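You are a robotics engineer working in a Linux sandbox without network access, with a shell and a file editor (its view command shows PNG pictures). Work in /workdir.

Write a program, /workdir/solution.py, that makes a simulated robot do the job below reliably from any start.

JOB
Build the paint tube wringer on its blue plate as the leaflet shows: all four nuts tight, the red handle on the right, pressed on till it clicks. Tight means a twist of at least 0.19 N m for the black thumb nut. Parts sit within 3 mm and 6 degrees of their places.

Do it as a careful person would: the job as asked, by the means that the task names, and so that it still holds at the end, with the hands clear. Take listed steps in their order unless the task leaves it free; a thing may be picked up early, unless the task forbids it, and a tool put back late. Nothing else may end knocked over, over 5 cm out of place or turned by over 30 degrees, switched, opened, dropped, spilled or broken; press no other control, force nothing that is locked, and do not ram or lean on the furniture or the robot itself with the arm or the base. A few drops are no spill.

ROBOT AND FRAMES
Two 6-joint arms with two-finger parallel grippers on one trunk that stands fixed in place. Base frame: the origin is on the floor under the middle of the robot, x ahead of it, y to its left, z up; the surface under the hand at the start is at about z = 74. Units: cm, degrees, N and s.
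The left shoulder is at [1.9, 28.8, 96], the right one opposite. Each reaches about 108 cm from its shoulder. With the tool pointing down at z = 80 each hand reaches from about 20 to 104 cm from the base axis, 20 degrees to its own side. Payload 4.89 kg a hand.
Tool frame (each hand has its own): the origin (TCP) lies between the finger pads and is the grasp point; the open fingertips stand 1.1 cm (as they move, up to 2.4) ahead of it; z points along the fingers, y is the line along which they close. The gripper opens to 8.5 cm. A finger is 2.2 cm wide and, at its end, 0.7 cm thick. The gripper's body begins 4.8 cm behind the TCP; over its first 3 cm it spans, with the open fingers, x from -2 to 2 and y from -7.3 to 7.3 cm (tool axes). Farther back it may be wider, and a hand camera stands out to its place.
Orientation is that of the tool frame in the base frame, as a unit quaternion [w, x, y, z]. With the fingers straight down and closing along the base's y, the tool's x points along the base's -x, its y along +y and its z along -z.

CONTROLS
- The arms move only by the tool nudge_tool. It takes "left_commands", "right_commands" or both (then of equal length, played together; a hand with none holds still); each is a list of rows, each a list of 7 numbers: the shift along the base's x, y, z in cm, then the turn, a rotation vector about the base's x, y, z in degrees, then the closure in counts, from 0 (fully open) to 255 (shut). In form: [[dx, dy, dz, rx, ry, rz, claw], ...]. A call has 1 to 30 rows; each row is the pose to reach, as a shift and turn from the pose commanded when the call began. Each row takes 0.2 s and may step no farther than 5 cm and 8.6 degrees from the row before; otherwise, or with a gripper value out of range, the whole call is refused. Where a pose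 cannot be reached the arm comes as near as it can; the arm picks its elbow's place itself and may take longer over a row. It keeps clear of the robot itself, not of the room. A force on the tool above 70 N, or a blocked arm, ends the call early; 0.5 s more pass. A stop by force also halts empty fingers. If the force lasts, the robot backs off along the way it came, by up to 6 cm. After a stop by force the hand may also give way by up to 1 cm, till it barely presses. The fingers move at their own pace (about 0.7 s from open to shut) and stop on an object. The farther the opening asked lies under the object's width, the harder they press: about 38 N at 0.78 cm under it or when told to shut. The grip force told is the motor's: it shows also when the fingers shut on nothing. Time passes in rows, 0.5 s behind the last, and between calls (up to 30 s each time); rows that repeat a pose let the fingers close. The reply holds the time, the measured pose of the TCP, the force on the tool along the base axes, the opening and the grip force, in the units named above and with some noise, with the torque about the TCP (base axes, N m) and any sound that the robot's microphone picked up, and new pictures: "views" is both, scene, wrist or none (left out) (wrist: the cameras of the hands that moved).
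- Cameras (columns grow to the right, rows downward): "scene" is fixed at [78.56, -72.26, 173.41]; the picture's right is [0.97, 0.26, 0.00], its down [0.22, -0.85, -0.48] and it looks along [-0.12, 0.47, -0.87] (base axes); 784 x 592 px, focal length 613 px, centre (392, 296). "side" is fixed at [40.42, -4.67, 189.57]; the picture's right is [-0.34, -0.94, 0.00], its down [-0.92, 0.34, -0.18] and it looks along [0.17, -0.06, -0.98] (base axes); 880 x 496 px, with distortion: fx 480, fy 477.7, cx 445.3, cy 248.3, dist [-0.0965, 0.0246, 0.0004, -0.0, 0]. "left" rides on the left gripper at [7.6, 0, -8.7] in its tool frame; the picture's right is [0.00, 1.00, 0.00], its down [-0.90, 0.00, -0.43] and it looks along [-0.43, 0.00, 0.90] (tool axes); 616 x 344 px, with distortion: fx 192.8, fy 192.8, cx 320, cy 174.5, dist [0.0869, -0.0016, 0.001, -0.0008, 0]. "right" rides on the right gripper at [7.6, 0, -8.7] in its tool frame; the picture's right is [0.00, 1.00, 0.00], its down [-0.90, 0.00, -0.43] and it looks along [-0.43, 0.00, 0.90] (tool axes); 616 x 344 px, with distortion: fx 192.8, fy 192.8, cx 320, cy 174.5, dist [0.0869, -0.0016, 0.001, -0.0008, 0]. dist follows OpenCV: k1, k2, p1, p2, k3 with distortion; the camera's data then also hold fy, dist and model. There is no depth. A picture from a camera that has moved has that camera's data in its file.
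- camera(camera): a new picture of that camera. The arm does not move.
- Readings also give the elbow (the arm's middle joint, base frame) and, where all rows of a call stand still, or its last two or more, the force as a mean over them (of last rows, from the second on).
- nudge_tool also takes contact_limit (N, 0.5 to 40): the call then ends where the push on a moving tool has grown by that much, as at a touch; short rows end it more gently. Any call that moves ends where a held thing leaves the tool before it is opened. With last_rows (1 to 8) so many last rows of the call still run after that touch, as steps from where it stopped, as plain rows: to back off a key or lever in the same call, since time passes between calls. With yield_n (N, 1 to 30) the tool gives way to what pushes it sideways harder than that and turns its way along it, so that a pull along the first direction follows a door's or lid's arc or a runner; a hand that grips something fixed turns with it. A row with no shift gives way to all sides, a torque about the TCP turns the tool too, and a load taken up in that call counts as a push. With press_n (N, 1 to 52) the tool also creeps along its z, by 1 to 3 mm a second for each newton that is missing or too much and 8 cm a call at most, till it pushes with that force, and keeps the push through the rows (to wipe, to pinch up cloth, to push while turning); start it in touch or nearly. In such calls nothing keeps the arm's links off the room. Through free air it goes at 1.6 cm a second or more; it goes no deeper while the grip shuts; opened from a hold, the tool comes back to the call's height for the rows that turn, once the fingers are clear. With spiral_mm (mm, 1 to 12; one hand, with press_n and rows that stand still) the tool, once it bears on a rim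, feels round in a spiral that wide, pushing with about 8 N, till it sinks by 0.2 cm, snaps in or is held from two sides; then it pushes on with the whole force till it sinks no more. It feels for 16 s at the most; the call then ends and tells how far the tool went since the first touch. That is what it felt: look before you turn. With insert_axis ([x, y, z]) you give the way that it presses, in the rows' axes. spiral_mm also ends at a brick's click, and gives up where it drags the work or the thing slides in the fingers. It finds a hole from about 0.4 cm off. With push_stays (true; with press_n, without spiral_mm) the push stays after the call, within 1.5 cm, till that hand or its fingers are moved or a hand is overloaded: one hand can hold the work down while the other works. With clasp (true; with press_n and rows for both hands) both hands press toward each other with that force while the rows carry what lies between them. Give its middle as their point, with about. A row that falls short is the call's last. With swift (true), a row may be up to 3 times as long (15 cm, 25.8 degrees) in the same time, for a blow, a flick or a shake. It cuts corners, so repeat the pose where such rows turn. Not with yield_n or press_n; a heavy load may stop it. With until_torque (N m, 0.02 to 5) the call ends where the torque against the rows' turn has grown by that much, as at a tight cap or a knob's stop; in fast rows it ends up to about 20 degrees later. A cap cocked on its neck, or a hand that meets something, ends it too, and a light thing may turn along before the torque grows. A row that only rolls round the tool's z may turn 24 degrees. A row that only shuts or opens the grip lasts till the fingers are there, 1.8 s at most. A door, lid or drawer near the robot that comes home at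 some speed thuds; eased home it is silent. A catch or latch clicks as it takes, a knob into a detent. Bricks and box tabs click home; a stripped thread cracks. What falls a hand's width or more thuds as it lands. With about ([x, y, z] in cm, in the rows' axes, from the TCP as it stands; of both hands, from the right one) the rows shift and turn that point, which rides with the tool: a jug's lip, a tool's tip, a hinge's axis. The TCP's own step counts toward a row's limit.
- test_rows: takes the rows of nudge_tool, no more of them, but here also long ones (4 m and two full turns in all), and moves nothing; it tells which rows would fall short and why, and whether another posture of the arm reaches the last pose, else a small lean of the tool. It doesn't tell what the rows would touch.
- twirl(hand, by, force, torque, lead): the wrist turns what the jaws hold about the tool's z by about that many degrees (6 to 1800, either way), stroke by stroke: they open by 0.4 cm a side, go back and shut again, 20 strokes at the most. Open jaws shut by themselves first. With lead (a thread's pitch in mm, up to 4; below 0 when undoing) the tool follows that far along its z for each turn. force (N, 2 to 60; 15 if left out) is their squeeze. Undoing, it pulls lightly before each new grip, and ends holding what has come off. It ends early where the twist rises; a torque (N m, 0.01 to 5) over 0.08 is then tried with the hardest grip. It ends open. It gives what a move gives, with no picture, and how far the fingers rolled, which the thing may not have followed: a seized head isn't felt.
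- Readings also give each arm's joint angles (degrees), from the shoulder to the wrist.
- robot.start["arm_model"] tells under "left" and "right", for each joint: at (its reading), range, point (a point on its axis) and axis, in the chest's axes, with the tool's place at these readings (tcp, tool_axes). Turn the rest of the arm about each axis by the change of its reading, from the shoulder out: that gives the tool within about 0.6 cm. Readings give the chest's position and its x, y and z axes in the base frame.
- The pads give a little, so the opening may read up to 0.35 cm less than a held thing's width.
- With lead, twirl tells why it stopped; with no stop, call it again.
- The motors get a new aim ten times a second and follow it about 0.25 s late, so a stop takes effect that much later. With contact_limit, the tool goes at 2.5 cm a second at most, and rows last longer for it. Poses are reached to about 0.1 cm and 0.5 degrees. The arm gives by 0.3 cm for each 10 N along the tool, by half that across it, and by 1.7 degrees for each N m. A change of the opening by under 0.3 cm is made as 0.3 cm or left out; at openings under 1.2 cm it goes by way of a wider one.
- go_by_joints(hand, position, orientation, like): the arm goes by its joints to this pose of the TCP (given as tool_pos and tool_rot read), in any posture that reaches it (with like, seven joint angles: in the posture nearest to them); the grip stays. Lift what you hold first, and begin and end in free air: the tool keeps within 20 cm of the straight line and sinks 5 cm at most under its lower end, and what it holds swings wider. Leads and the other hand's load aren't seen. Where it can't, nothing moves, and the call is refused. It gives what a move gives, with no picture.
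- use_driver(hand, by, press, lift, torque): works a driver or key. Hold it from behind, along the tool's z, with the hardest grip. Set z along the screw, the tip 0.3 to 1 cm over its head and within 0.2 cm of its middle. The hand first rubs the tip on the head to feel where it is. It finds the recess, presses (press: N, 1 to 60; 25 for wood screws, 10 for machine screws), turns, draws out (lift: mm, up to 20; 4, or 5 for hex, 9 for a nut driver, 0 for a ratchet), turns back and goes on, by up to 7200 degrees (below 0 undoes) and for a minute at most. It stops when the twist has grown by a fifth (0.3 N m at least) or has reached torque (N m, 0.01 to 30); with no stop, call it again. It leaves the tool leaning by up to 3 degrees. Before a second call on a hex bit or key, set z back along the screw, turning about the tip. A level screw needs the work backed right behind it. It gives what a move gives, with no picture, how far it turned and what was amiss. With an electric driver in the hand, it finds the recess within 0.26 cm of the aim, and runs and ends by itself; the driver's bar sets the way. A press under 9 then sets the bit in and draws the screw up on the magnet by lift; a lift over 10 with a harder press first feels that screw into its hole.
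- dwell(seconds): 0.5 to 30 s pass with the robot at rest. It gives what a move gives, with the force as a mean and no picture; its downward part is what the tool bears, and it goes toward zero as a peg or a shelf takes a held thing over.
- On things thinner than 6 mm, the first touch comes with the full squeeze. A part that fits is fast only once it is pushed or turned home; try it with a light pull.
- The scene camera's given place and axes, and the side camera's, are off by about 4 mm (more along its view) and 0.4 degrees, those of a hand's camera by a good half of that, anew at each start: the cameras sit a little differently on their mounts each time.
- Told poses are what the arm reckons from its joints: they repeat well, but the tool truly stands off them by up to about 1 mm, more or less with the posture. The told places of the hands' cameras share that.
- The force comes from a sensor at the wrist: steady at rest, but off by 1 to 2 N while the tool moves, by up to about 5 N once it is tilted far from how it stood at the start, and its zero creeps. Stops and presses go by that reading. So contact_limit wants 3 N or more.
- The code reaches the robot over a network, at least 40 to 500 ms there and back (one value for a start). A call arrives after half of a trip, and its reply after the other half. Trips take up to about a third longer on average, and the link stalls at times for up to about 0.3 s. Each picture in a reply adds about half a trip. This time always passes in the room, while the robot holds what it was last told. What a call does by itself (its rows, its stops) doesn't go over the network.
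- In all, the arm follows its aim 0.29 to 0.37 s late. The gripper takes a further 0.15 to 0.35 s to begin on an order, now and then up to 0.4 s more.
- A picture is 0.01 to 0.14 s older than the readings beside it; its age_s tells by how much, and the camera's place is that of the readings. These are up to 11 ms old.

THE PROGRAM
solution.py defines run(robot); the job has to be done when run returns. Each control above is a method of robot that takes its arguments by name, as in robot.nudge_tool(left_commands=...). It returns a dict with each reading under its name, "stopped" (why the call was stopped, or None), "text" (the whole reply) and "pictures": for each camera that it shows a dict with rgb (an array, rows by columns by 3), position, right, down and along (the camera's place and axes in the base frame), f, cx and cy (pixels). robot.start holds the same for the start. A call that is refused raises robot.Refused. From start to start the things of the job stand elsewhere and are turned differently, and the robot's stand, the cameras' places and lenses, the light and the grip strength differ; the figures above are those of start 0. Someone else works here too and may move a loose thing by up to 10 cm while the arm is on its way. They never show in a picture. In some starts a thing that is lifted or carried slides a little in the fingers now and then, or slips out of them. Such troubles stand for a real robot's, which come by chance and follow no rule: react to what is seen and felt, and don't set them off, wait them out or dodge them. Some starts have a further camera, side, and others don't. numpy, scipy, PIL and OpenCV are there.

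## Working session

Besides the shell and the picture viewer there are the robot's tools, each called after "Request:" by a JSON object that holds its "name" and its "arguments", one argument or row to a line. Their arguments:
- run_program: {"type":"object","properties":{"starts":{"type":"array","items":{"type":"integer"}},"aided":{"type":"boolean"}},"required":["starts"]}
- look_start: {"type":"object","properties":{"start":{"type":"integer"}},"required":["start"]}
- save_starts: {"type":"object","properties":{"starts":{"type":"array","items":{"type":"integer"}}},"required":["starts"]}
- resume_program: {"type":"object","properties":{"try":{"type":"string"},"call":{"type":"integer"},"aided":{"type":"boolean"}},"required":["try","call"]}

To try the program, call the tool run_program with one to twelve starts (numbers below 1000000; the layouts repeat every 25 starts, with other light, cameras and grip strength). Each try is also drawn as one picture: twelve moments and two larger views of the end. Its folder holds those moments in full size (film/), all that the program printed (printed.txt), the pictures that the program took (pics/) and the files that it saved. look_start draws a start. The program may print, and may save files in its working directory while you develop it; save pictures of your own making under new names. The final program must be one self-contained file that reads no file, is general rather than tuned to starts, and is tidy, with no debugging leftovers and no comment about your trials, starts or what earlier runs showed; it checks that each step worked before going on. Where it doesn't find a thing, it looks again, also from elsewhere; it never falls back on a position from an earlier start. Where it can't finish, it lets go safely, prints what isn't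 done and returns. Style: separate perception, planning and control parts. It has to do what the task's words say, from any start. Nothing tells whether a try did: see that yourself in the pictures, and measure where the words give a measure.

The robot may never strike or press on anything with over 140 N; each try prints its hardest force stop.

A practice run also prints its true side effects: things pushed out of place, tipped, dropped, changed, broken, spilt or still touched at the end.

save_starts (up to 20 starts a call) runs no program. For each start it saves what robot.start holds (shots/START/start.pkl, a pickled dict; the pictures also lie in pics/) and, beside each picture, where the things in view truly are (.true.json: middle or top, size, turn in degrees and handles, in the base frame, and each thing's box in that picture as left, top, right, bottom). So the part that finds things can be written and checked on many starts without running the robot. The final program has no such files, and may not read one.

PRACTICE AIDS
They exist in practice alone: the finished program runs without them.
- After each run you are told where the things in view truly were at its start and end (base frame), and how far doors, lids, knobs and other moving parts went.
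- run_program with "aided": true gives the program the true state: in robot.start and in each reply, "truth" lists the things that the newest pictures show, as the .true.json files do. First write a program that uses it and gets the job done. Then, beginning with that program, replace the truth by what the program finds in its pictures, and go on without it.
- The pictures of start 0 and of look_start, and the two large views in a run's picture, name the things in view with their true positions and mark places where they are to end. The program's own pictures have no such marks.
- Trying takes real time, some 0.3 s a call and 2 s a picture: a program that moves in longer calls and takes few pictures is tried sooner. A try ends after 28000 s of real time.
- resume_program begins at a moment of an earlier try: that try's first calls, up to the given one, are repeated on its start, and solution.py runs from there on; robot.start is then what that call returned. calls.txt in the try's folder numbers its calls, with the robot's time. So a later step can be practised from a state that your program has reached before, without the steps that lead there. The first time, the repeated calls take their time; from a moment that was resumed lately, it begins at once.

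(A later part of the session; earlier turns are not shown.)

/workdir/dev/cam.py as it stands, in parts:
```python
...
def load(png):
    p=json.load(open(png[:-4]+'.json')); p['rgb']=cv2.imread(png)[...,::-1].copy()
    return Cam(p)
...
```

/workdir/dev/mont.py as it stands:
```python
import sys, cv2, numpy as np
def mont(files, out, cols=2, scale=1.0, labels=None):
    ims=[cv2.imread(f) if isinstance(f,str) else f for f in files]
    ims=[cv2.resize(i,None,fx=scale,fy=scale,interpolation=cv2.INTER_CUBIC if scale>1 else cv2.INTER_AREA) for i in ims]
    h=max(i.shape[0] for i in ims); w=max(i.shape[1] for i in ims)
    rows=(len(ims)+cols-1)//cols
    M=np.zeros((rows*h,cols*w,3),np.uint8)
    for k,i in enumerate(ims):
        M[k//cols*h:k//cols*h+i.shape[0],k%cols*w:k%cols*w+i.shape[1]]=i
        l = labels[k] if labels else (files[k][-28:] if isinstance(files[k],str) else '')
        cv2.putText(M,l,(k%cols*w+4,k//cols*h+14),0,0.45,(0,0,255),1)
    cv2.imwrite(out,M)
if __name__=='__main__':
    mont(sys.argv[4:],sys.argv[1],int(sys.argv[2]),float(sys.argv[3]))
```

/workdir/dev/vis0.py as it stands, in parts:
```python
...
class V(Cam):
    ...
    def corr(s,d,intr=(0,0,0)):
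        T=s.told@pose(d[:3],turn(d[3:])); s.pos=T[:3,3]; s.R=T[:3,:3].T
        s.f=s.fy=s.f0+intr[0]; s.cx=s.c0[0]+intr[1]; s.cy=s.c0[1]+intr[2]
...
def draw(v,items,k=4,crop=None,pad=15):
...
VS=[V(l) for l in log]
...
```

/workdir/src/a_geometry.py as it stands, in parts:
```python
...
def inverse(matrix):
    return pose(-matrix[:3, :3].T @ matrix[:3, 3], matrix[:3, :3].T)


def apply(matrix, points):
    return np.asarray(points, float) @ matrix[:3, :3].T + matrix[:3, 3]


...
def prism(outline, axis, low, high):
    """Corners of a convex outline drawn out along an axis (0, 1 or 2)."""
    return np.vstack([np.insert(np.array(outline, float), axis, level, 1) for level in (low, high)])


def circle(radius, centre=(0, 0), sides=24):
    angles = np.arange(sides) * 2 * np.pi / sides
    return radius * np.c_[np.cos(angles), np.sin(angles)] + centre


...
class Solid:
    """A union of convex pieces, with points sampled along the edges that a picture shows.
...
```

```bash
cd /workdir && cat dev/fitplate.py dev/fit2.py dev/fit3.py dev/fit4.py dev/fit5.py; cat shots/0/pics/*right.true.json | head -60; ls shots/0/pics; python -c "
import pickle
s=pickle.load(open('shots/0/start.pkl','rb'))
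print(s.keys()); print(s['arm_model']); print(s['text']); print({k:(v if k!='rgb' else v.shape) for k,v in s['pictures']['right'].items()})"
```

```text
from vis0 import *
def plate(p):
    pcs=[box(p['w'],p['l'],(0,p['h']))]
    for a in (-1,1):
        for b in (-1,1):
            pcs.append(cylinder(p['sr'],2,p['s0'],p['s1'],(p['sx0']+a*p['sx'],b*p['sy']+p['sy0'])))
            pcs.append(prism(circle(p['br'],(a*p['bx'],b*p['by']),6),2,p['h']-.1,p['bh']))
    pcs.append(prism([(p['r0'],p['h']-.1),(p['r0'],p['rz0']),(p['r1'],p['rz']),(p['r2'],p['rz']),(p['r2'],p['h']-.1)],1,-p['ry'],p['ry']))
    return Solid(pcs),pose([p['x'],p['y'],74+p['z']],turn([0,0,p['yaw']]))
p0=dict(x=72.6,y=-13.7,z=0,yaw=0,w=12,l=18,h=.8,sr=.29,s0=7.9,s1=9.7,sx0=.9,sx=2.5,sy=5.35,sy0=0,br=.55,bx=4.8,by=7.8,bh=1.0,r0=-5.6,rz0=.9,r1=-1.6,r2=-1.1,rz=4,ry=3.45)
if __name__=='__main__':
    vs=VS[:12]+[VS[20],VS[23],VS[24]]
    p,cam=bundle(vs,plate,p0,['x','y','yaw','w','l'],freecam=True,reaches=(5,4,3))
    p,cam=bundle(vs,plate,p,[k for k in p if k not in('z',)],cam=cam,freecam=True,reaches=(4,3,3,2,2,1.5,1.5))
    pickle.dump((p,cam),open('/tmp/plate.pkl','wb'))
    S,T=plate(p)
    mont([draw(VS[i],[(S,T)],4) for i in (3,7,11,23)],'/workdir/v/a.png',2,.8)
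    bundle(vs,plate,p,[k for k in p if k not in('z',)],cam=cam,freecam=True,intr=True,reaches=(2,1.5,1.5))
    for v in VS: v.told=v.told0
    bundle(vs,plate,p,[k for k in p if k not in('z',)],cam=cam,freecam=True,reaches=(2,1.5,1.5))
from vis0 import *
from fitplate import plate
p,cam=pickle.load(open('/tmp/plate.pkl','rb'))
p.update(w=11.97,l=17.96,h=.8,sr=.3,s0=7.67,s1=9.57,sx0=1.0,sx=2.6,sy=5.3,sy0=0,br=.533,bx=4.9,by=7.9,bh=1.19,r0=-5.56,rz0=.94,r1=-1.59,r2=-1.03,rz=3.68,ry=3.4)
def pad(p):
    pcs=[box((p['x0'],p['x1']),sorted([s*p['y'],s*(p['y']+p['t'])]),(p['z0'],p['z1'])) for s in (-1,1)]
    return Solid(pcs),pose([0,p['yo'],0])
pad.intool=1
for told in (0,1):
  if told:
    for v in VS: v.told=v.told0
  for vs in (VS[:7]+[VS[10]],VS[50:]):
    q,cam=bundle(vs,plate,p,['x','y','yaw'],freecam=True,reaches=(5,4,3,2,1.5))
    if told==0:
        pickle.dump(cam,open('/tmp/cam_%s.pkl'%vs[0].side,'wb'))
        f=dict(x0=-1.1,x1=1.1,y=4.26,t=.7,z0=-2.7,z1=1.1,yo=0)
        f,_=bundle(vs,pad,f,list(f),cam=cam,reaches=(6,4,3,2,1.5),mask=lambda v,uv:uv[:,1]>0)
        S,T=pad(f)
        cv2.imwrite('/workdir/v/%s.png'%vs[0].side,draw(vs[-1],[(S,vs[-1].tool@T)],5))
mont(['/workdir/v/right.png','/workdir/v/left.png'],'/workdir/v/a.png',1)
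from vis0 import *
from fitplate import plate
p,cam=pickle.load(open('/tmp/plate.pkl','rb'))
p.update(w=11.97,l=17.96,h=.8,sr=.3,s0=7.67,s1=9.57,sx0=1.0,sx=2.6,sy=5.3,sy0=0,br=.533,bx=4.9,by=7.9,bh=1.19,r0=-5.56,rz0=.94,r1=-1.59,r2=-1.03,rz=3.68,ry=3.4)
vs=VS[:12]+[VS[20],VS[23],VS[24]]
q,cam=bundle(vs,plate,p,['x','y','yaw','z'],freecam=True,reaches=(4,3,2,1.5),cam=cam)
pickle.dump((q,cam),open('/tmp/plate2.pkl','wb'))
def pad(p):
    pcs=[box((p['x0'],p['x1']),sorted([s*p['y'],s*(p['y']+p['t'])]),(p['z0'],p['z1'])) for s in (-1,1)]
    return Solid(pcs),pose([0,p['yo'],0])
pad.intool=1
ims=[]
for vs,z in ((VS[:11],1.1),([VS[13]],1.6),([VS[14]],2.0),([VS[15]],2.2),([VS[16]],2.3),([VS[17]],2.35)):
    f=dict(x0=-1.1,x1=1.1,y=vs[0].open/2,t=.7,z0=z-3.75,z1=z,yo=0)
    f,_=bundle(vs,pad,f,['x0','x1','t','z0','z1','yo'] if len(vs)>1 else ['z0','z1','yo','y'],cam=cam,reaches=(4,3,2,1.5),mask=lambda v,uv:uv[:,1]>0)
    S,T=pad(f); print(vs[0].open)
    ims.append(draw(vs[-1],[(S,vs[-1].tool@T)],3,crop=[200,180,440,320]))
mont(ims,'/workdir/v/a.png',2)
from vis0 import *
q,cam=pickle.load(open('/tmp/plate2.pkl','rb'))
for v in VS[:50]: v.corr(cam[:6])
Z0=74-0.088
def T_(p): return pose([p['x'],p['y'],Z0+p.get('z',0)],turn([0,0,p['yaw']]))
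def cheek(p):
    pcs=[box(p['t'],sorted([s*p['slot']/2,s*p['l']/2]),(0,p['h'])) for s in (-1,1)]+[box(p['t'],p['slot']+.2,(0,p['sill']))]
    return Solid(pcs,[((0,s*p['hy'],p['h']),Z,p['hr']) for s in(-1,1)]),T_(p)
def block(p):
    g=p['g']; pcs=[]
    for x,w in (((-p['a'],-p['b']),p['fw']),((p['b'],p['a']),p['fw']),((-p['b']-.05,p['b']+.05),p['bw'])):
        lo=0.45 if p['down'] else 0; hi=p['h']-(0.45 if p['up'] else 0)
        pcs.append(box(x,2*g+.1,(lo,hi)))
        for s in (-1,1): pcs.append(box(x,sorted([s*g,s*w]),(0,p['h'])))
    return Solid(pcs,spacing=.1),T_(p)
def bar(p): return Solid([box(p['t'],p['l'],(0,p['h']))],[((0,s*p['hy'],p['h']),Z,p['hr']) for s in(-1,1)]),T_(p)
def nut(p): return Solid([cylinder(p['r'],2,0,p['h'],sides=48)],[((0,0,p['h']),Z,p['hr'])]),T_(p)
def roller(p): return Solid([cylinder(p['r'],0,-p['b'],p['b']),cylinder(p['sr'],0,-p['s0'],p['s1'])]+([cylinder(p['kr'],0,p['s1']-.1,p['k1'])] if 'kr' in p else [])),T_(p)
def handle(p):
    pcs=[cylinder(p['r'],0,p['h0'],0)]
    for s in(-1,1): pcs.append(prism([(p['x%d'%i],s*p['y%d'%i]) for i in range(6)],2,-p['t'],p['t']))
    return Solid(pcs,[((0,0,0),X,p['hr'])],spacing=.1),T_(p)
if __name__=='__main__':
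  ims=[]
  def go(idx,model,p,first,fix=(),k=6):
    vs=[VS[i] for i in idx]
    p,_=bundle(vs,model,p,first,cam=cam,reaches=(5,3,2))
    p,_=bundle(vs,model,p,[k for k in p if k not in fix],cam=cam,reaches=(3,2,2,1.5,1.5))
    S,T=model(p)
    for i in (idx[0],idx[-1]):
        im=draw(VS[i],[(S,T)],k,pad=8); f=450/max(im.shape); ims.append(cv2.resize(im,None,fx=f,fy=f,interpolation=cv2.INTER_AREA))
  P=['x','y','yaw']
  go([20,21,22,23,24],cheek,dict(x=85,y=-13.3,yaw=10,t=1.6,l=7.6,h=6.3,slot=2.4,sill=.9,hy=2.6,hr=.36),P)
  b=dict(a=1.2,b=.88,fw=1.4,bw=1.0,g=.5)
  go([41,42,43],block,dict(x=56.1,y=-9,yaw=48,h=1.5,up=1,down=0,**b),P,('up','down'))
  go([44,45,46],block,dict(x=50.9,y=4.7,yaw=-43,h=1.4,up=0,down=1,**b),P,('up','down'))
  go([36,35],bar,dict(x=67.7,y=-32,z=1.6,yaw=-88,t=1.6,l=7.6,h=1,hy=2.6,hr=.36),P)
  go([38,39,40],nut,dict(x=56.1,y=-37.7,yaw=0,r=1.25,h=1.0,hr=.3),P,('yaw',))
  go([25,26,28,27],roller,dict(x=80.1,y=-31.8,z=2.7,yaw=-114,r=1.15,b=3.9,sr=.5,s0=6.7,s1=6.7),P)
  go([25,26,28,29,27],roller,dict(x=85.4,y=-33.7,z=2.7,yaw=-114,r=1.15,b=3.9,sr=.5,s0=6.7,s1=6.9,kr=.42,k1=8.4),P)
  mont(ims,'/workdir/v/a.png',4)
  ims=[]
  for i in (30,31,32):
    o=VS[i].ortho(86,95,-56,-46,76.2,0.02); ims.append(o[...,::-1].copy())
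  for i in (30,31,32,33,34):
    u=VS[i].proj([90.5,-51,76]).astype(int); ims.append(cv2.resize(VS[i].rgb[max(0,u[1]-50):u[1]+50,u[0]-55:u[0]+55,::-1],None,fx=4.5,fy=4.5,interpolation=cv2.INTER_CUBIC)); print(i,u-[55,min(50,u[1])])
  mont(ims,'/workdir/v/b.png',4)
from fit4 import *
import fit4
off={30:(268,144),31:(267,143),32:(267,144),33:(331,100),34:(270,115)}
org={30:(1500,0),31:(0,450),32:(500,450),33:(1000,450),34:(1500,450)}
def t(**k):
    ids=[int(a[1:]) for a in k]
    return tri([VS[i] for i in ids],[(np.array(u)-org[i]+.5)/4.5-.5+off[i] for i,u in zip(ids,k.values())])
h=t(v31=(235,548),v33=(1213,577),v34=(1731,590)); print('hole',h)
a=t(v30=(1738,397),v31=(440,765),v32=(556,718),v34=(1933,728)); b=t(v30=(1560,165),v31=(122,805),v32=(765,478),v34=(1622,755)); print(a,b)
yaw=heading(np.cross(a-b,Z)); print(yaw)
T=pose(h,turn([0,0,yaw])); 
for u in [(122,805),(210,795),(265,740),(345,775),(440,765),(432,640),(350,622),(90,705),(140,660)]:
    print(apply(inverse(T),VS[31].hit((np.array(u)-org[31]+.5)/4.5-.5+off[31],a[2])))
fit4.Z0=74
def handle(p):
    pcs=[np.vstack([cylinder(p['r'],0,p['h0'],0),cylinder(p['r2'],0,p['h1'],p['h0'])])]
    for s in(-1,1): pcs.append(prism([(p['x%d'%i],s*p['y%d'%i]) for i in range(6)],2,-p['t'],p['t']))
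    return Solid(pcs,[((0,0,0),X,p['hr'])],spacing=.1),T_(p)
p=dict(x=h[0],y=h[1],z=h[2]-74.1,yaw=yaw+180,r=.85,h0=-2.0,h1=-2.6,r2=.4,t=.25,hr=.42,x0=-2.2,y0=0.0,x1=-1.6,y1=1.7,x2=-2.2,y2=2.87,x3=-4.5,y3=2.82,x4=-4.5,y4=1.2,x5=-3.5,y5=0.0)
vs=VS[29:35]
p,_=bundle(vs,handle,p,[k for k in p if k not in('y0','y5','x0','r2','h1','h0')],cam=cam,reaches=(5,4,3,3,2,2,1.5))
S,T=handle(p); ims=[]
for i in (30,31,32,34):
    im=draw(VS[i],[(S,T)],6,pad=8); f=450/max(im.shape); ims.append(cv2.resize(im,None,fx=f,fy=f,interpolation=cv2.INTER_AREA))
for i in (25,26,36,35):
    u=VS[i].proj([73.9,-46.4,75.1]).astype(int); ims.append(cv2.resize(VS[i].rgb[max(0,u[1]-35):u[1]+35,max(0,u[0]-35):u[0]+35,::-1].astype(float)*1.8,None,fx=6,fy=6,interpolation=cv2.INTER_CUBIC).clip(0,255).astype(np.uint8))
mont(ims,'/workdir/v/a.png',4)
def nut(p): return Solid([cylinder(p['r'],2,p['h0'],p['h'],sides=48)],[((0,0,p['h']),Z,p['hr'])]),T_(p)
bundle(VS[38:41],nut,dict(x=56.07,y=-37.74,yaw=0,r=1.2,h=1.3,h0=.5,hr=.28),['x','y','r','h','h0','hr'],cam=cam,reaches=(2,2,1.5,1.5))
{"time_s": 0.0, "things": [{"name": "wringer cheek", "centre": [85.0, -13.3, 77.1], "size": [1.6, 7.6, 6.3], "yaw": 10.0, "tilt": 0, "foot_top_z": [74.0, 80.3], "box": [394, 252, 411, 276]}, {"name": "bronze bearing block", "centre": [56.1, -9.0, 74.7], "size": [2.4, 2.8, 1.5], "yaw": 48.0, "tilt": 0, "foot_top_z": [74.0, 75.5], "box": [440, 158, 461, 175]}, {"name": "black spacer block", "centre": [76.6, 9.9, 75.2], "size": [2.4, 2.8, 2.5], "yaw": 41.0, "tilt": 0, "foot_top_z": [74.0, 76.5], "box": [494, 229, 519, 248]}, {"name": "white bearing block", "centre": [50.9, 4.7, 74.7], "size": [2.4, 2.8, 1.4], "yaw": -43.0, "tilt": 0, "foot_top_z": [74.0, 75.4], "box": [515, 135, 542, 153]}, {"name": "red bridge bar", "centre": [67.7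, -32.0, 76.1], "size": [1.6, 7.6, 1.0], "yaw": -88.0, "tilt": 0, "foot_top_z": [75.6, 76.6], "box": [345, 196, 352, 222]}, {"name": "wringer cheek", "centre": [85.2, -1.2, 77.1], "size": [1.6, 7.6, 6.3], "yaw": 85.0, "tilt": 0, "foot_top_z": [74.0, 80.3], "box": [450, 247, 473, 268]}, {"name": "bronze bearing block", "centre": [72.5, 2.8, 74.7], "size": [2.4, 2.8, 1.5], "yaw": 8.0, "tilt": 0, "foot_top_z": [74.0, 75.5], "box": [471, 218, 490, 230]}, {"name": "black spacer block", "centre": [87.6, 16.2, 75.2], "size": [2.4, 2.8, 2.5], "yaw": -144.0, "tilt": 0, "foot_top_z": [74.0, 76.5], "box": [505, 261, 528, 279]}, {"name": "white bearing block", "centre": [76.4, 18.2, 74.7], "size": [2.4, 2.8, 1.4], "yaw": -25.0, "tilt": 0, "foot_top_z": [74.0, 75.4], "box": [530, 231, 553, 245]}, {"name": "red bridge bar", "centre": [67.9, -36.8, 76.1], "size": [1.6, 7.6, 1.0], "yaw": -88.0, "tilt": 0, "foot_top_z": [75.6, 76.6], "box": [326, 197, 333, 223]}, {"name": "silver roller", "centre": [80.1, -31.8, 76.7], "size": [2.3, 2.3, 13.4], "yaw": 136.0, "tilt": 90, "foot_top_z": [75.5, 77.9], "box": [324, 239, 369, 256]}, {"name": "gold roller", "centre": [85.1, -34.5, 76.7], "size": [2.3, 2.3, 15.1], "yaw": 116.0, "tilt": 90, "foot_top_z": [75.5, 77.9], "box": [311, 252, 361, 268]}, {"name": "black thumb nut", "centre": [53.8, -23.7, 74.6], "size": [2.5, 2.5, 1.3], "yaw": 23.0, "tilt": 0, "foot_top_z": [74.0, 75.3], "box": [381, 152, 393, 163]}, {"name": "black thumb nut", "centre": [56.1, -37.7, 74.6], "size": [2.5, 2.5, 1.3], "yaw": -56.0, "tilt": 0, "foot_top_z": [74.0, 75.3], "box": [322, 161, 331, 172]}, {"name": "black thumb nut", "centre": [57.2, -52.9, 74.6], "size": [2.5, 2.5, 1.3], "yaw": -55.0, "tilt": 0, "foot_top_z": [74.0, 75.3], "box": [258, 165, 270, 176]}, {"name":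 "black thumb nut", "centre": [73.9, -46.4, 75.1], "size": [2.5, 2.5, 1.3], "yaw": -178.0, "tilt": 46, "foot_top_z": [73.7, 76.4], "box": [290, 223, 299, 228]}]}000_left.json
000_left.png
000_left.true.json
000_right.json
000_right.png
000_right.true.json
000_scene.json
000_scene.png
000_scene.true.json
000_side.json
000_side.png
000_side.true.json
dict_keys(['stopped', 'text', 'time', 'left_tool_pos', 'left_tool_rot', 'left_ft_force', 'left_ft_torque', 'left_opening', 'left_grasp_force', 'left_joint angles', 'left_elbow', 'right_tool_pos', 'right_tool_rot', 'right_ft_force', 'right_ft_torque', 'right_opening', 'right_grasp_force', 'right_joint angles', 'right_elbow', 'chest position', 'chest axes', 'pictures', 'arm_model'])
{'left': {'at': [17.17, 7.84, 0.0, 85.47, 93.31, 90.0, 17.11], 'range': [[-170.0, 170.0], [-95.0, 112.0], [0.0, 0.0], [2.0, 164.0], [-66.0, 273.0], [-170.0, 170.0], [-175.0, 175.0]], 'point': [[6.0, 42.0, 0.0], [1.93, 28.82, 0.0], [1.93, 28.82, 0.0], [11.33, 39.62, 42.1], [48.72, 28.06, 39.83], [44.97, 15.93, 39.83], [54.53, 12.98, 29.83]], 'axis': [[0.0, 0.0, -1.0], [0.2953, 0.9554, 0.0], [0.0, 0.0, 0.0], [0.2953, 0.9554, 0.0], [-0.2953, -0.9554, 0.0], [0.9554, -0.2953, -0.0002], [0.0001, -0.0001, 1.0]], 'slides': [False, False, False, False, False, False, False], 'tcp': [54.52, 12.98, 15.63], 'tool_axes': [[-1.0, 0.001, 0.0001], [0.001, 1.0, 0.0001], [-0.0001, 0.0001, -1.0]]}, 'right': {'at': [-15.12, -16.65, 0.0, 111.07, 94.52, 90.18, -15.12], 'range': [[-170.0, 170.0], [-95.0, 112.0], [0.0, 0.0], [2.0, 164.0], [-66.0, 273.0], [-170.0, 170.0], [-175.0, 175.0]], 'point': [[6.0, -42.0, 0.0], [9.6, -28.68, 0.0], [9.6, -28.68, 0.0], [-5.57, -38.15, 40.72], [32.16, -48.34, 37.7], [35.47, -36.08, 37.7], [45.13, -38.72, 27.71]], 'axis': [[0.0, 0.0, 1.0],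 [0.2608, 0.9654, 0.0], [0.0, 0.0, 0.0], [0.2608, 0.9654, 0.0], [-0.2608, -0.9654, 0.0], [-0.9654, 0.2608, -0.0018], [0.0009, -0.0036, -1.0]], 'slides': [False, False, False, False, False, False, False], 'tcp': [45.14, -38.77, 13.51], 'tool_axes': [[-1.0, -0.0001, -0.0009], [-0.0001, 1.0, -0.0036], [0.0009, -0.0036, -1.0]]}}
time: 0.0
left_tool_pos: [54.55, 12.99, 111.62]
left_tool_rot: [0.0, 0.001, 1.0, 0.0]
left_ft_force: [0.0, 0.0, 0.0]
left_ft_torque: [0.0, 0.0, 0.0]
left_opening: 8.53
left_grasp_force: 0.1
left_joint angles: [17.2, 7.8, 0.0, 85.5, 93.3, 90.0, 17.1]
left_elbow: [11.32, 39.61, 138.09]
right_tool_pos: [45.16, -38.76, 109.51]
right_tool_rot: [0.001, 0.0, 1.0, -0.002]
right_ft_force: [0.0, 0.0, 0.0]
right_ft_torque: [0.0, 0.0, 0.0]
right_opening: 8.53
right_grasp_force: 0.0
right_joint angles: [-15.1, -16.7, 0.0, 111.1, 94.5, 90.2, -15.1]
right_elbow: [-5.61, -38.11, 136.71]
chest position: [-0.01, -0.0, 96.02]
chest axes: [[1.0, -0.0002, 0.0], [0.0002, 1.0, 0.0], [0.0, 0.0, 1.0]]
{'position': array([ 37.63, -38.7 , 118.25]), 'right': array([ 1.0e-04,  1.0e+00, -4.5e-03]), 'down': array([0.9021, 0.0018, 0.4316]), 'along': array([ 0.4316, -0.0041, -0.9021]), 'f': 192.8, 'cx': 320.0, 'cy': 174.5, 'fy': 192.8, 'dist': array([ 0.0869, -0.0016,  0.001 , -0.0008,  0.    ]), 'model': 'radial', 'age_s': 0.043, 'rgb': (344, 616, 3)}
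```

View /workdir/start0/pics/000_scene.png

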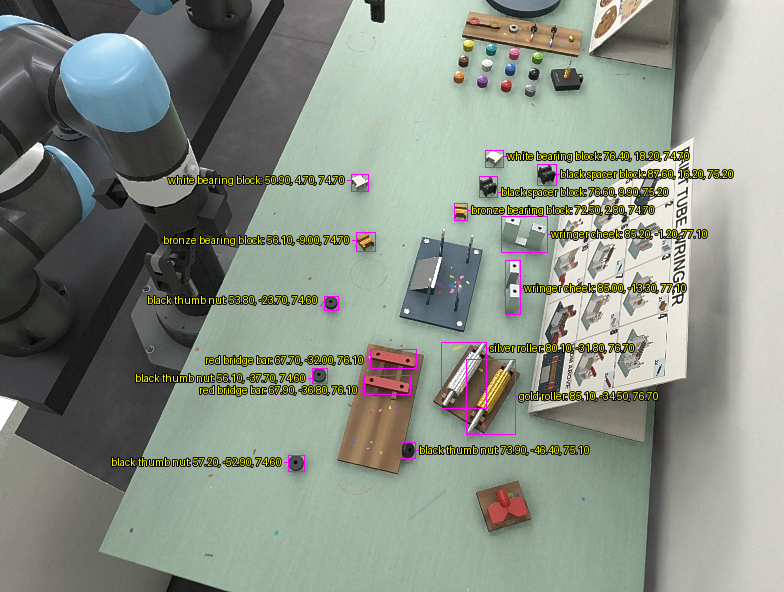

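View /workdir/v/leaf.png

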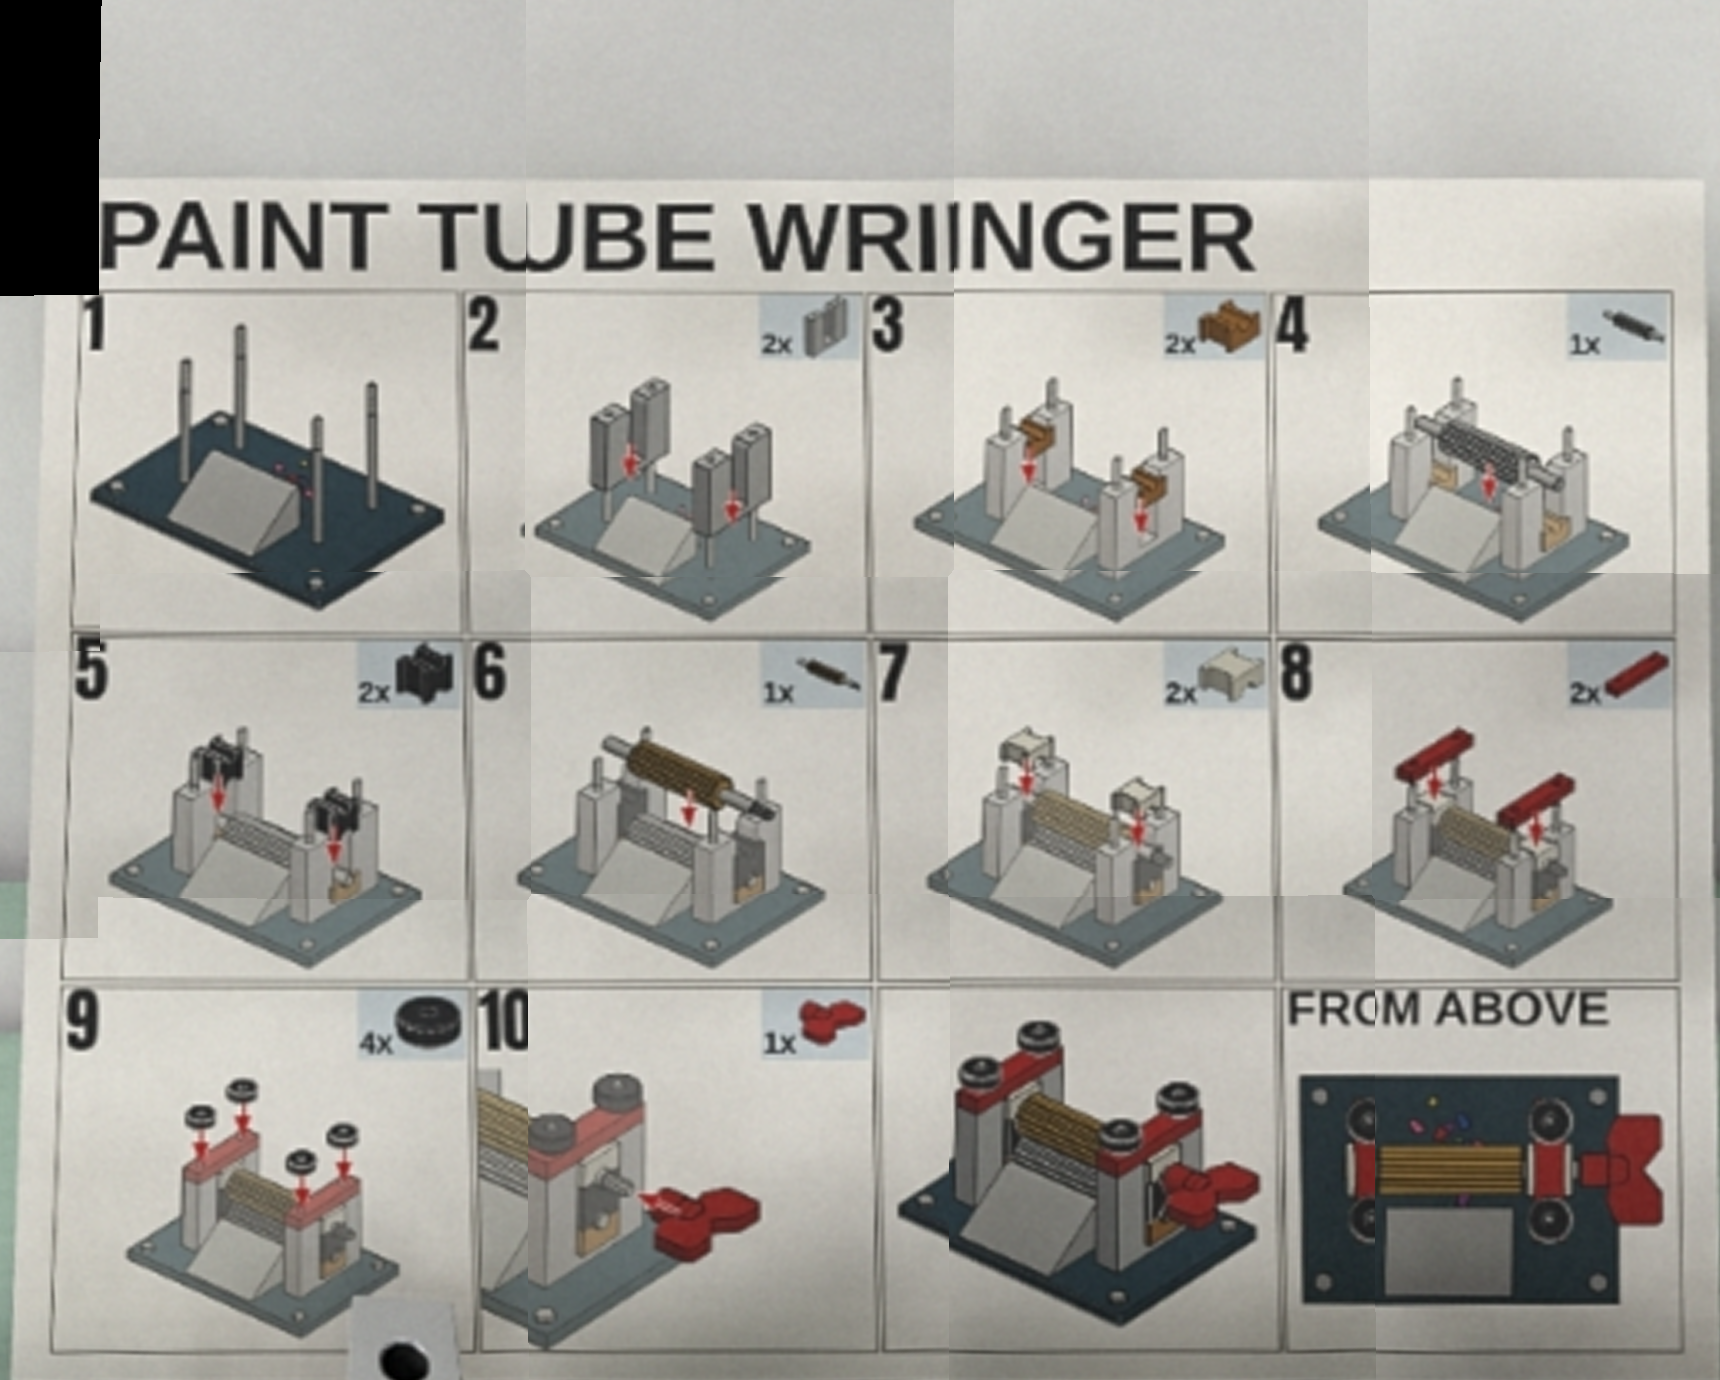

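```bash
cd /workdir && cat > /tmp/g.py <<'EOF'
import sys; sys.path.insert(0,'/workdir/dev')
from vis0 import *
q,cam=pickle.load(open('/tmp/plate2.pkl','rb'))
for v in VS[:50]: v.corr(cam[:6])
def tip(w): return 2.41-5.7+np.sqrt(5.7**2-(w/2-.55)**2)
def grip(w):
    t=tip(w); h=w/2; pcs=[]
    for s in (-1,1):
        m=np.array([s,1])
        pcs.append(prism(m*[(h,t),(h+.72,t),(h+.75,t-3.75),(h,t-3.75)],0,-1.1,1.1))
        pcs.append(prism(m*[(h+.3,t-2.6),(h+1.3,t-2.6),(h+3.1,t-4.9),(h+3.1,t-5.8),(h+.3,t-5.0)],0,-1.35,1.35))
        pcs.append(prism(m*np.vstack([circle(.6,(h+.75,t-4.45),8),circle(.6,(1.3,-7.75),8)]),0,-1.95,1.95))
    return Solid(pcs)
ims=[]
for i in (12,14,16,18):
    v=VS[i]; S=grip(v.open)
    v.rgb=(255*(v.rgb/255.)**.6).astype(np.uint8)
    ims.append(draw(v,[(S,v.tool)],2,crop=[120,170,520,344])); print(v.open)
    ims.append(cv2.resize(v.rgb[170:344,120:520,::-1],None,fx=2,fy=2))
mont(ims,'/workdir/v/a.png',2)
EOF
python /tmp/g.py
```

```text
8.53
5.18
2.52
0.0
```

View /workdir/v/a.png

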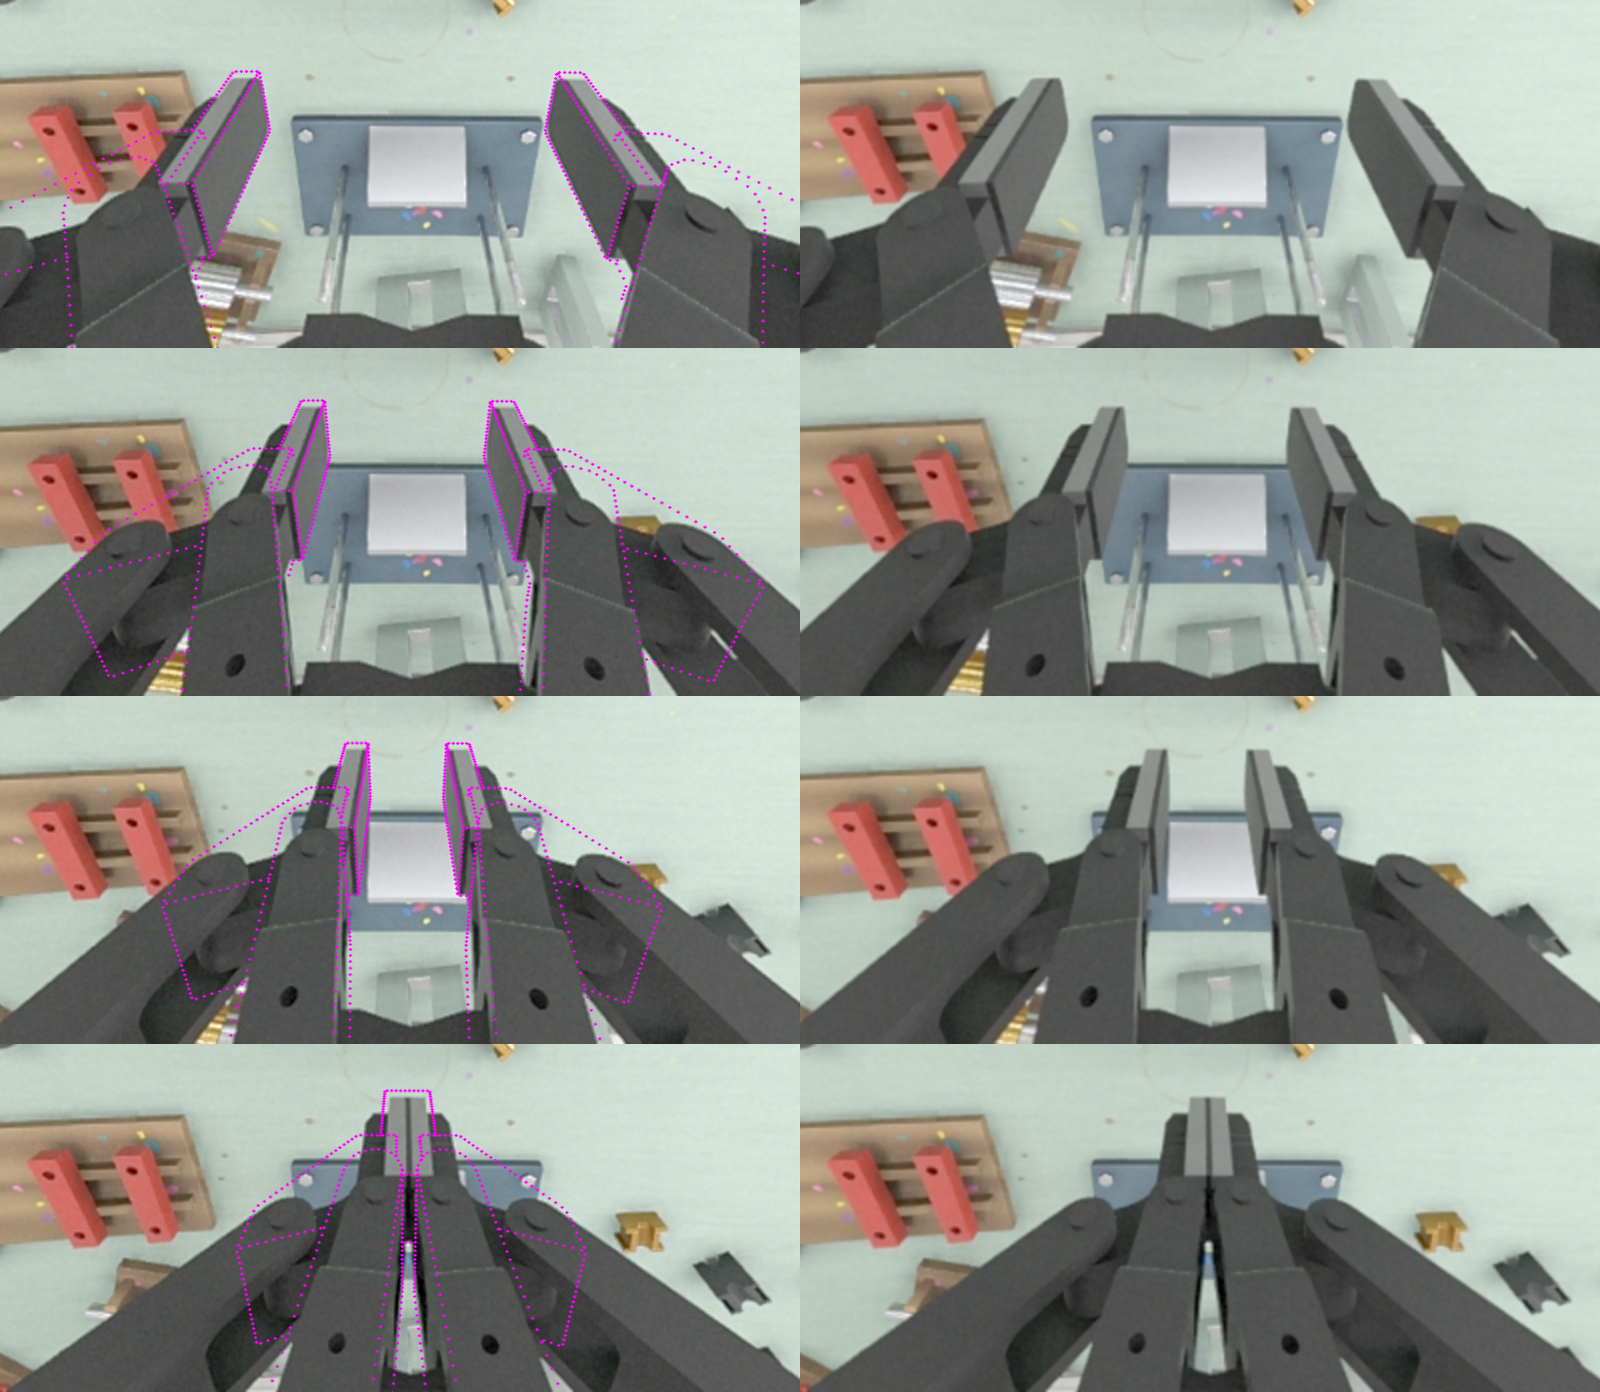

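```bash
cd /workdir && cat > /tmp/g2.py <<'EOF'
exec(open('/tmp/g.py').read().split('ims=[]')[0])
def bp(i,px,x):
    v=VS[i]; row=(12,14,16,18).index(i)
    u=(np.array(px)-[800,348*row]+.5)/2-.5+[120,170]
    Ti=inverse(v.tool); o=apply(Ti,v.pos); d=Ti[:3,:3]@v.ray(u); p=o+d*(x-o[0])/d[0]
    return np.array([abs(p[1])-v.open/2,p[2]-tip(v.open),abs(p[1]),p[2]])
for n,i,px,x in [('pivot',12,(920,215),1.95),('pivot',12,(1503,217),1.95),('pivot',14,(1040,514),1.95),('pivot',14,(1379,515),1.95),('pivot',16,(1110,850),1.95),('pivot',18,(1175,1193),1.95),
 ('outer',14,(922,548),1.35),('outer',16,(1000,877),1.35),('outer',18,(1078,1221),1.35),('outer',18,(1340,1221),1.35),
 ('tipin',12,(1060,78),1.1),('tipin',12,(1355,80),1.1),('tipout',12,(1037,78),1.1),('tipin',16,(1167,750),1.1),('tipout',16,(1147,750),1.1),('tipout',18,(1190,1097),1.1),
 ('tipfar',12,(1067,134),-1.1),('tipfar',12,(1348,136),-1.1),('tipfar',14,(1128,462),-1.1),
 ('topout',12,(960,184),1.1),('topin',12,(993,184),1.1),('topin',12,(1430,186),1.1),('topout',18,(1185,1174),1.1),('topfar',12,(1012,257),-1.1),('topfar',14,(1103,560),-1.1),
 ('rib',18,(1172,1115),.65),('rib',12,(1012,98),.65),('rib',18,(1163,1180),.65),('palm',14,(1110,662),3.0),('palm',14,(1110,662),2.0)]:
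    print(n,i,bp(i,px,x))
print(cam)
EOF
python /tmp/g2.py
```

```text
pivot 12 [ 0.245 -5.021  4.51  -3.988]
pivot 12 [ 0.22  -4.994  4.485 -3.961]
pivot 14 [ 0.464 -5.158  3.054 -3.126]
pivot 14 [ 0.427 -5.141  3.017 -3.109]
pivot 16 [ 0.609 -5.244  1.869 -2.878]
pivot 18 [ 0.663 -5.149  0.663 -2.766]
outer 14 [ 2.544 -5.272  5.134 -3.239]
outer 16 [ 2.711 -5.264  3.971 -2.899]
outer 18 [ 2.538 -5.235  2.538 -2.852]
outer 18 [ 2.514 -5.203  2.514 -2.82 ]
tipin 12 [-0.148 -0.344  4.117  0.689]
tipin 12 [-0.177 -0.387  4.088  0.646]
tipout 12 [ 0.481 -0.335  4.746  0.698]
tipin 16 [-0.018 -0.446  1.242  1.919]
tipout 16 [ 0.603 -0.447  1.863  1.919]
tipout 18 [ 0.529 -0.404  0.529  1.979]
tipfar 12 [ 0.018 -0.16   4.283  0.873]
tipfar 12 [ 0.034 -0.191  4.299  0.843]
tipfar 14 [-0.006 -0.291  2.584  1.742]
topout 12 [ 0.587 -3.752  4.852 -2.719]
topin 12 [-0.04  -3.778  4.225 -2.745]
topin 12 [ 0.011 -3.766  4.276 -2.733]
topout 18 [ 0.545 -3.738  0.545 -1.355]
topfar 12 [ 0.003 -3.75   4.268 -2.717]
topfar 14 [-0.028 -3.76   2.562 -1.728]
rib 18 [ 1.081 -0.728  1.081  1.656]
rib 12 [ 1.114 -0.619  5.379  0.414]
rib 18 [ 1.101 -3.457  1.101 -1.073]
palm 14 [-1.511 -7.969  1.079 -5.936]
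palm 14 [-1.309 -7.45   1.281 -5.418]
[-0.154 -0.178  0.397 -0.242 -0.237 -0.149  0.     0.     0.   ]
```

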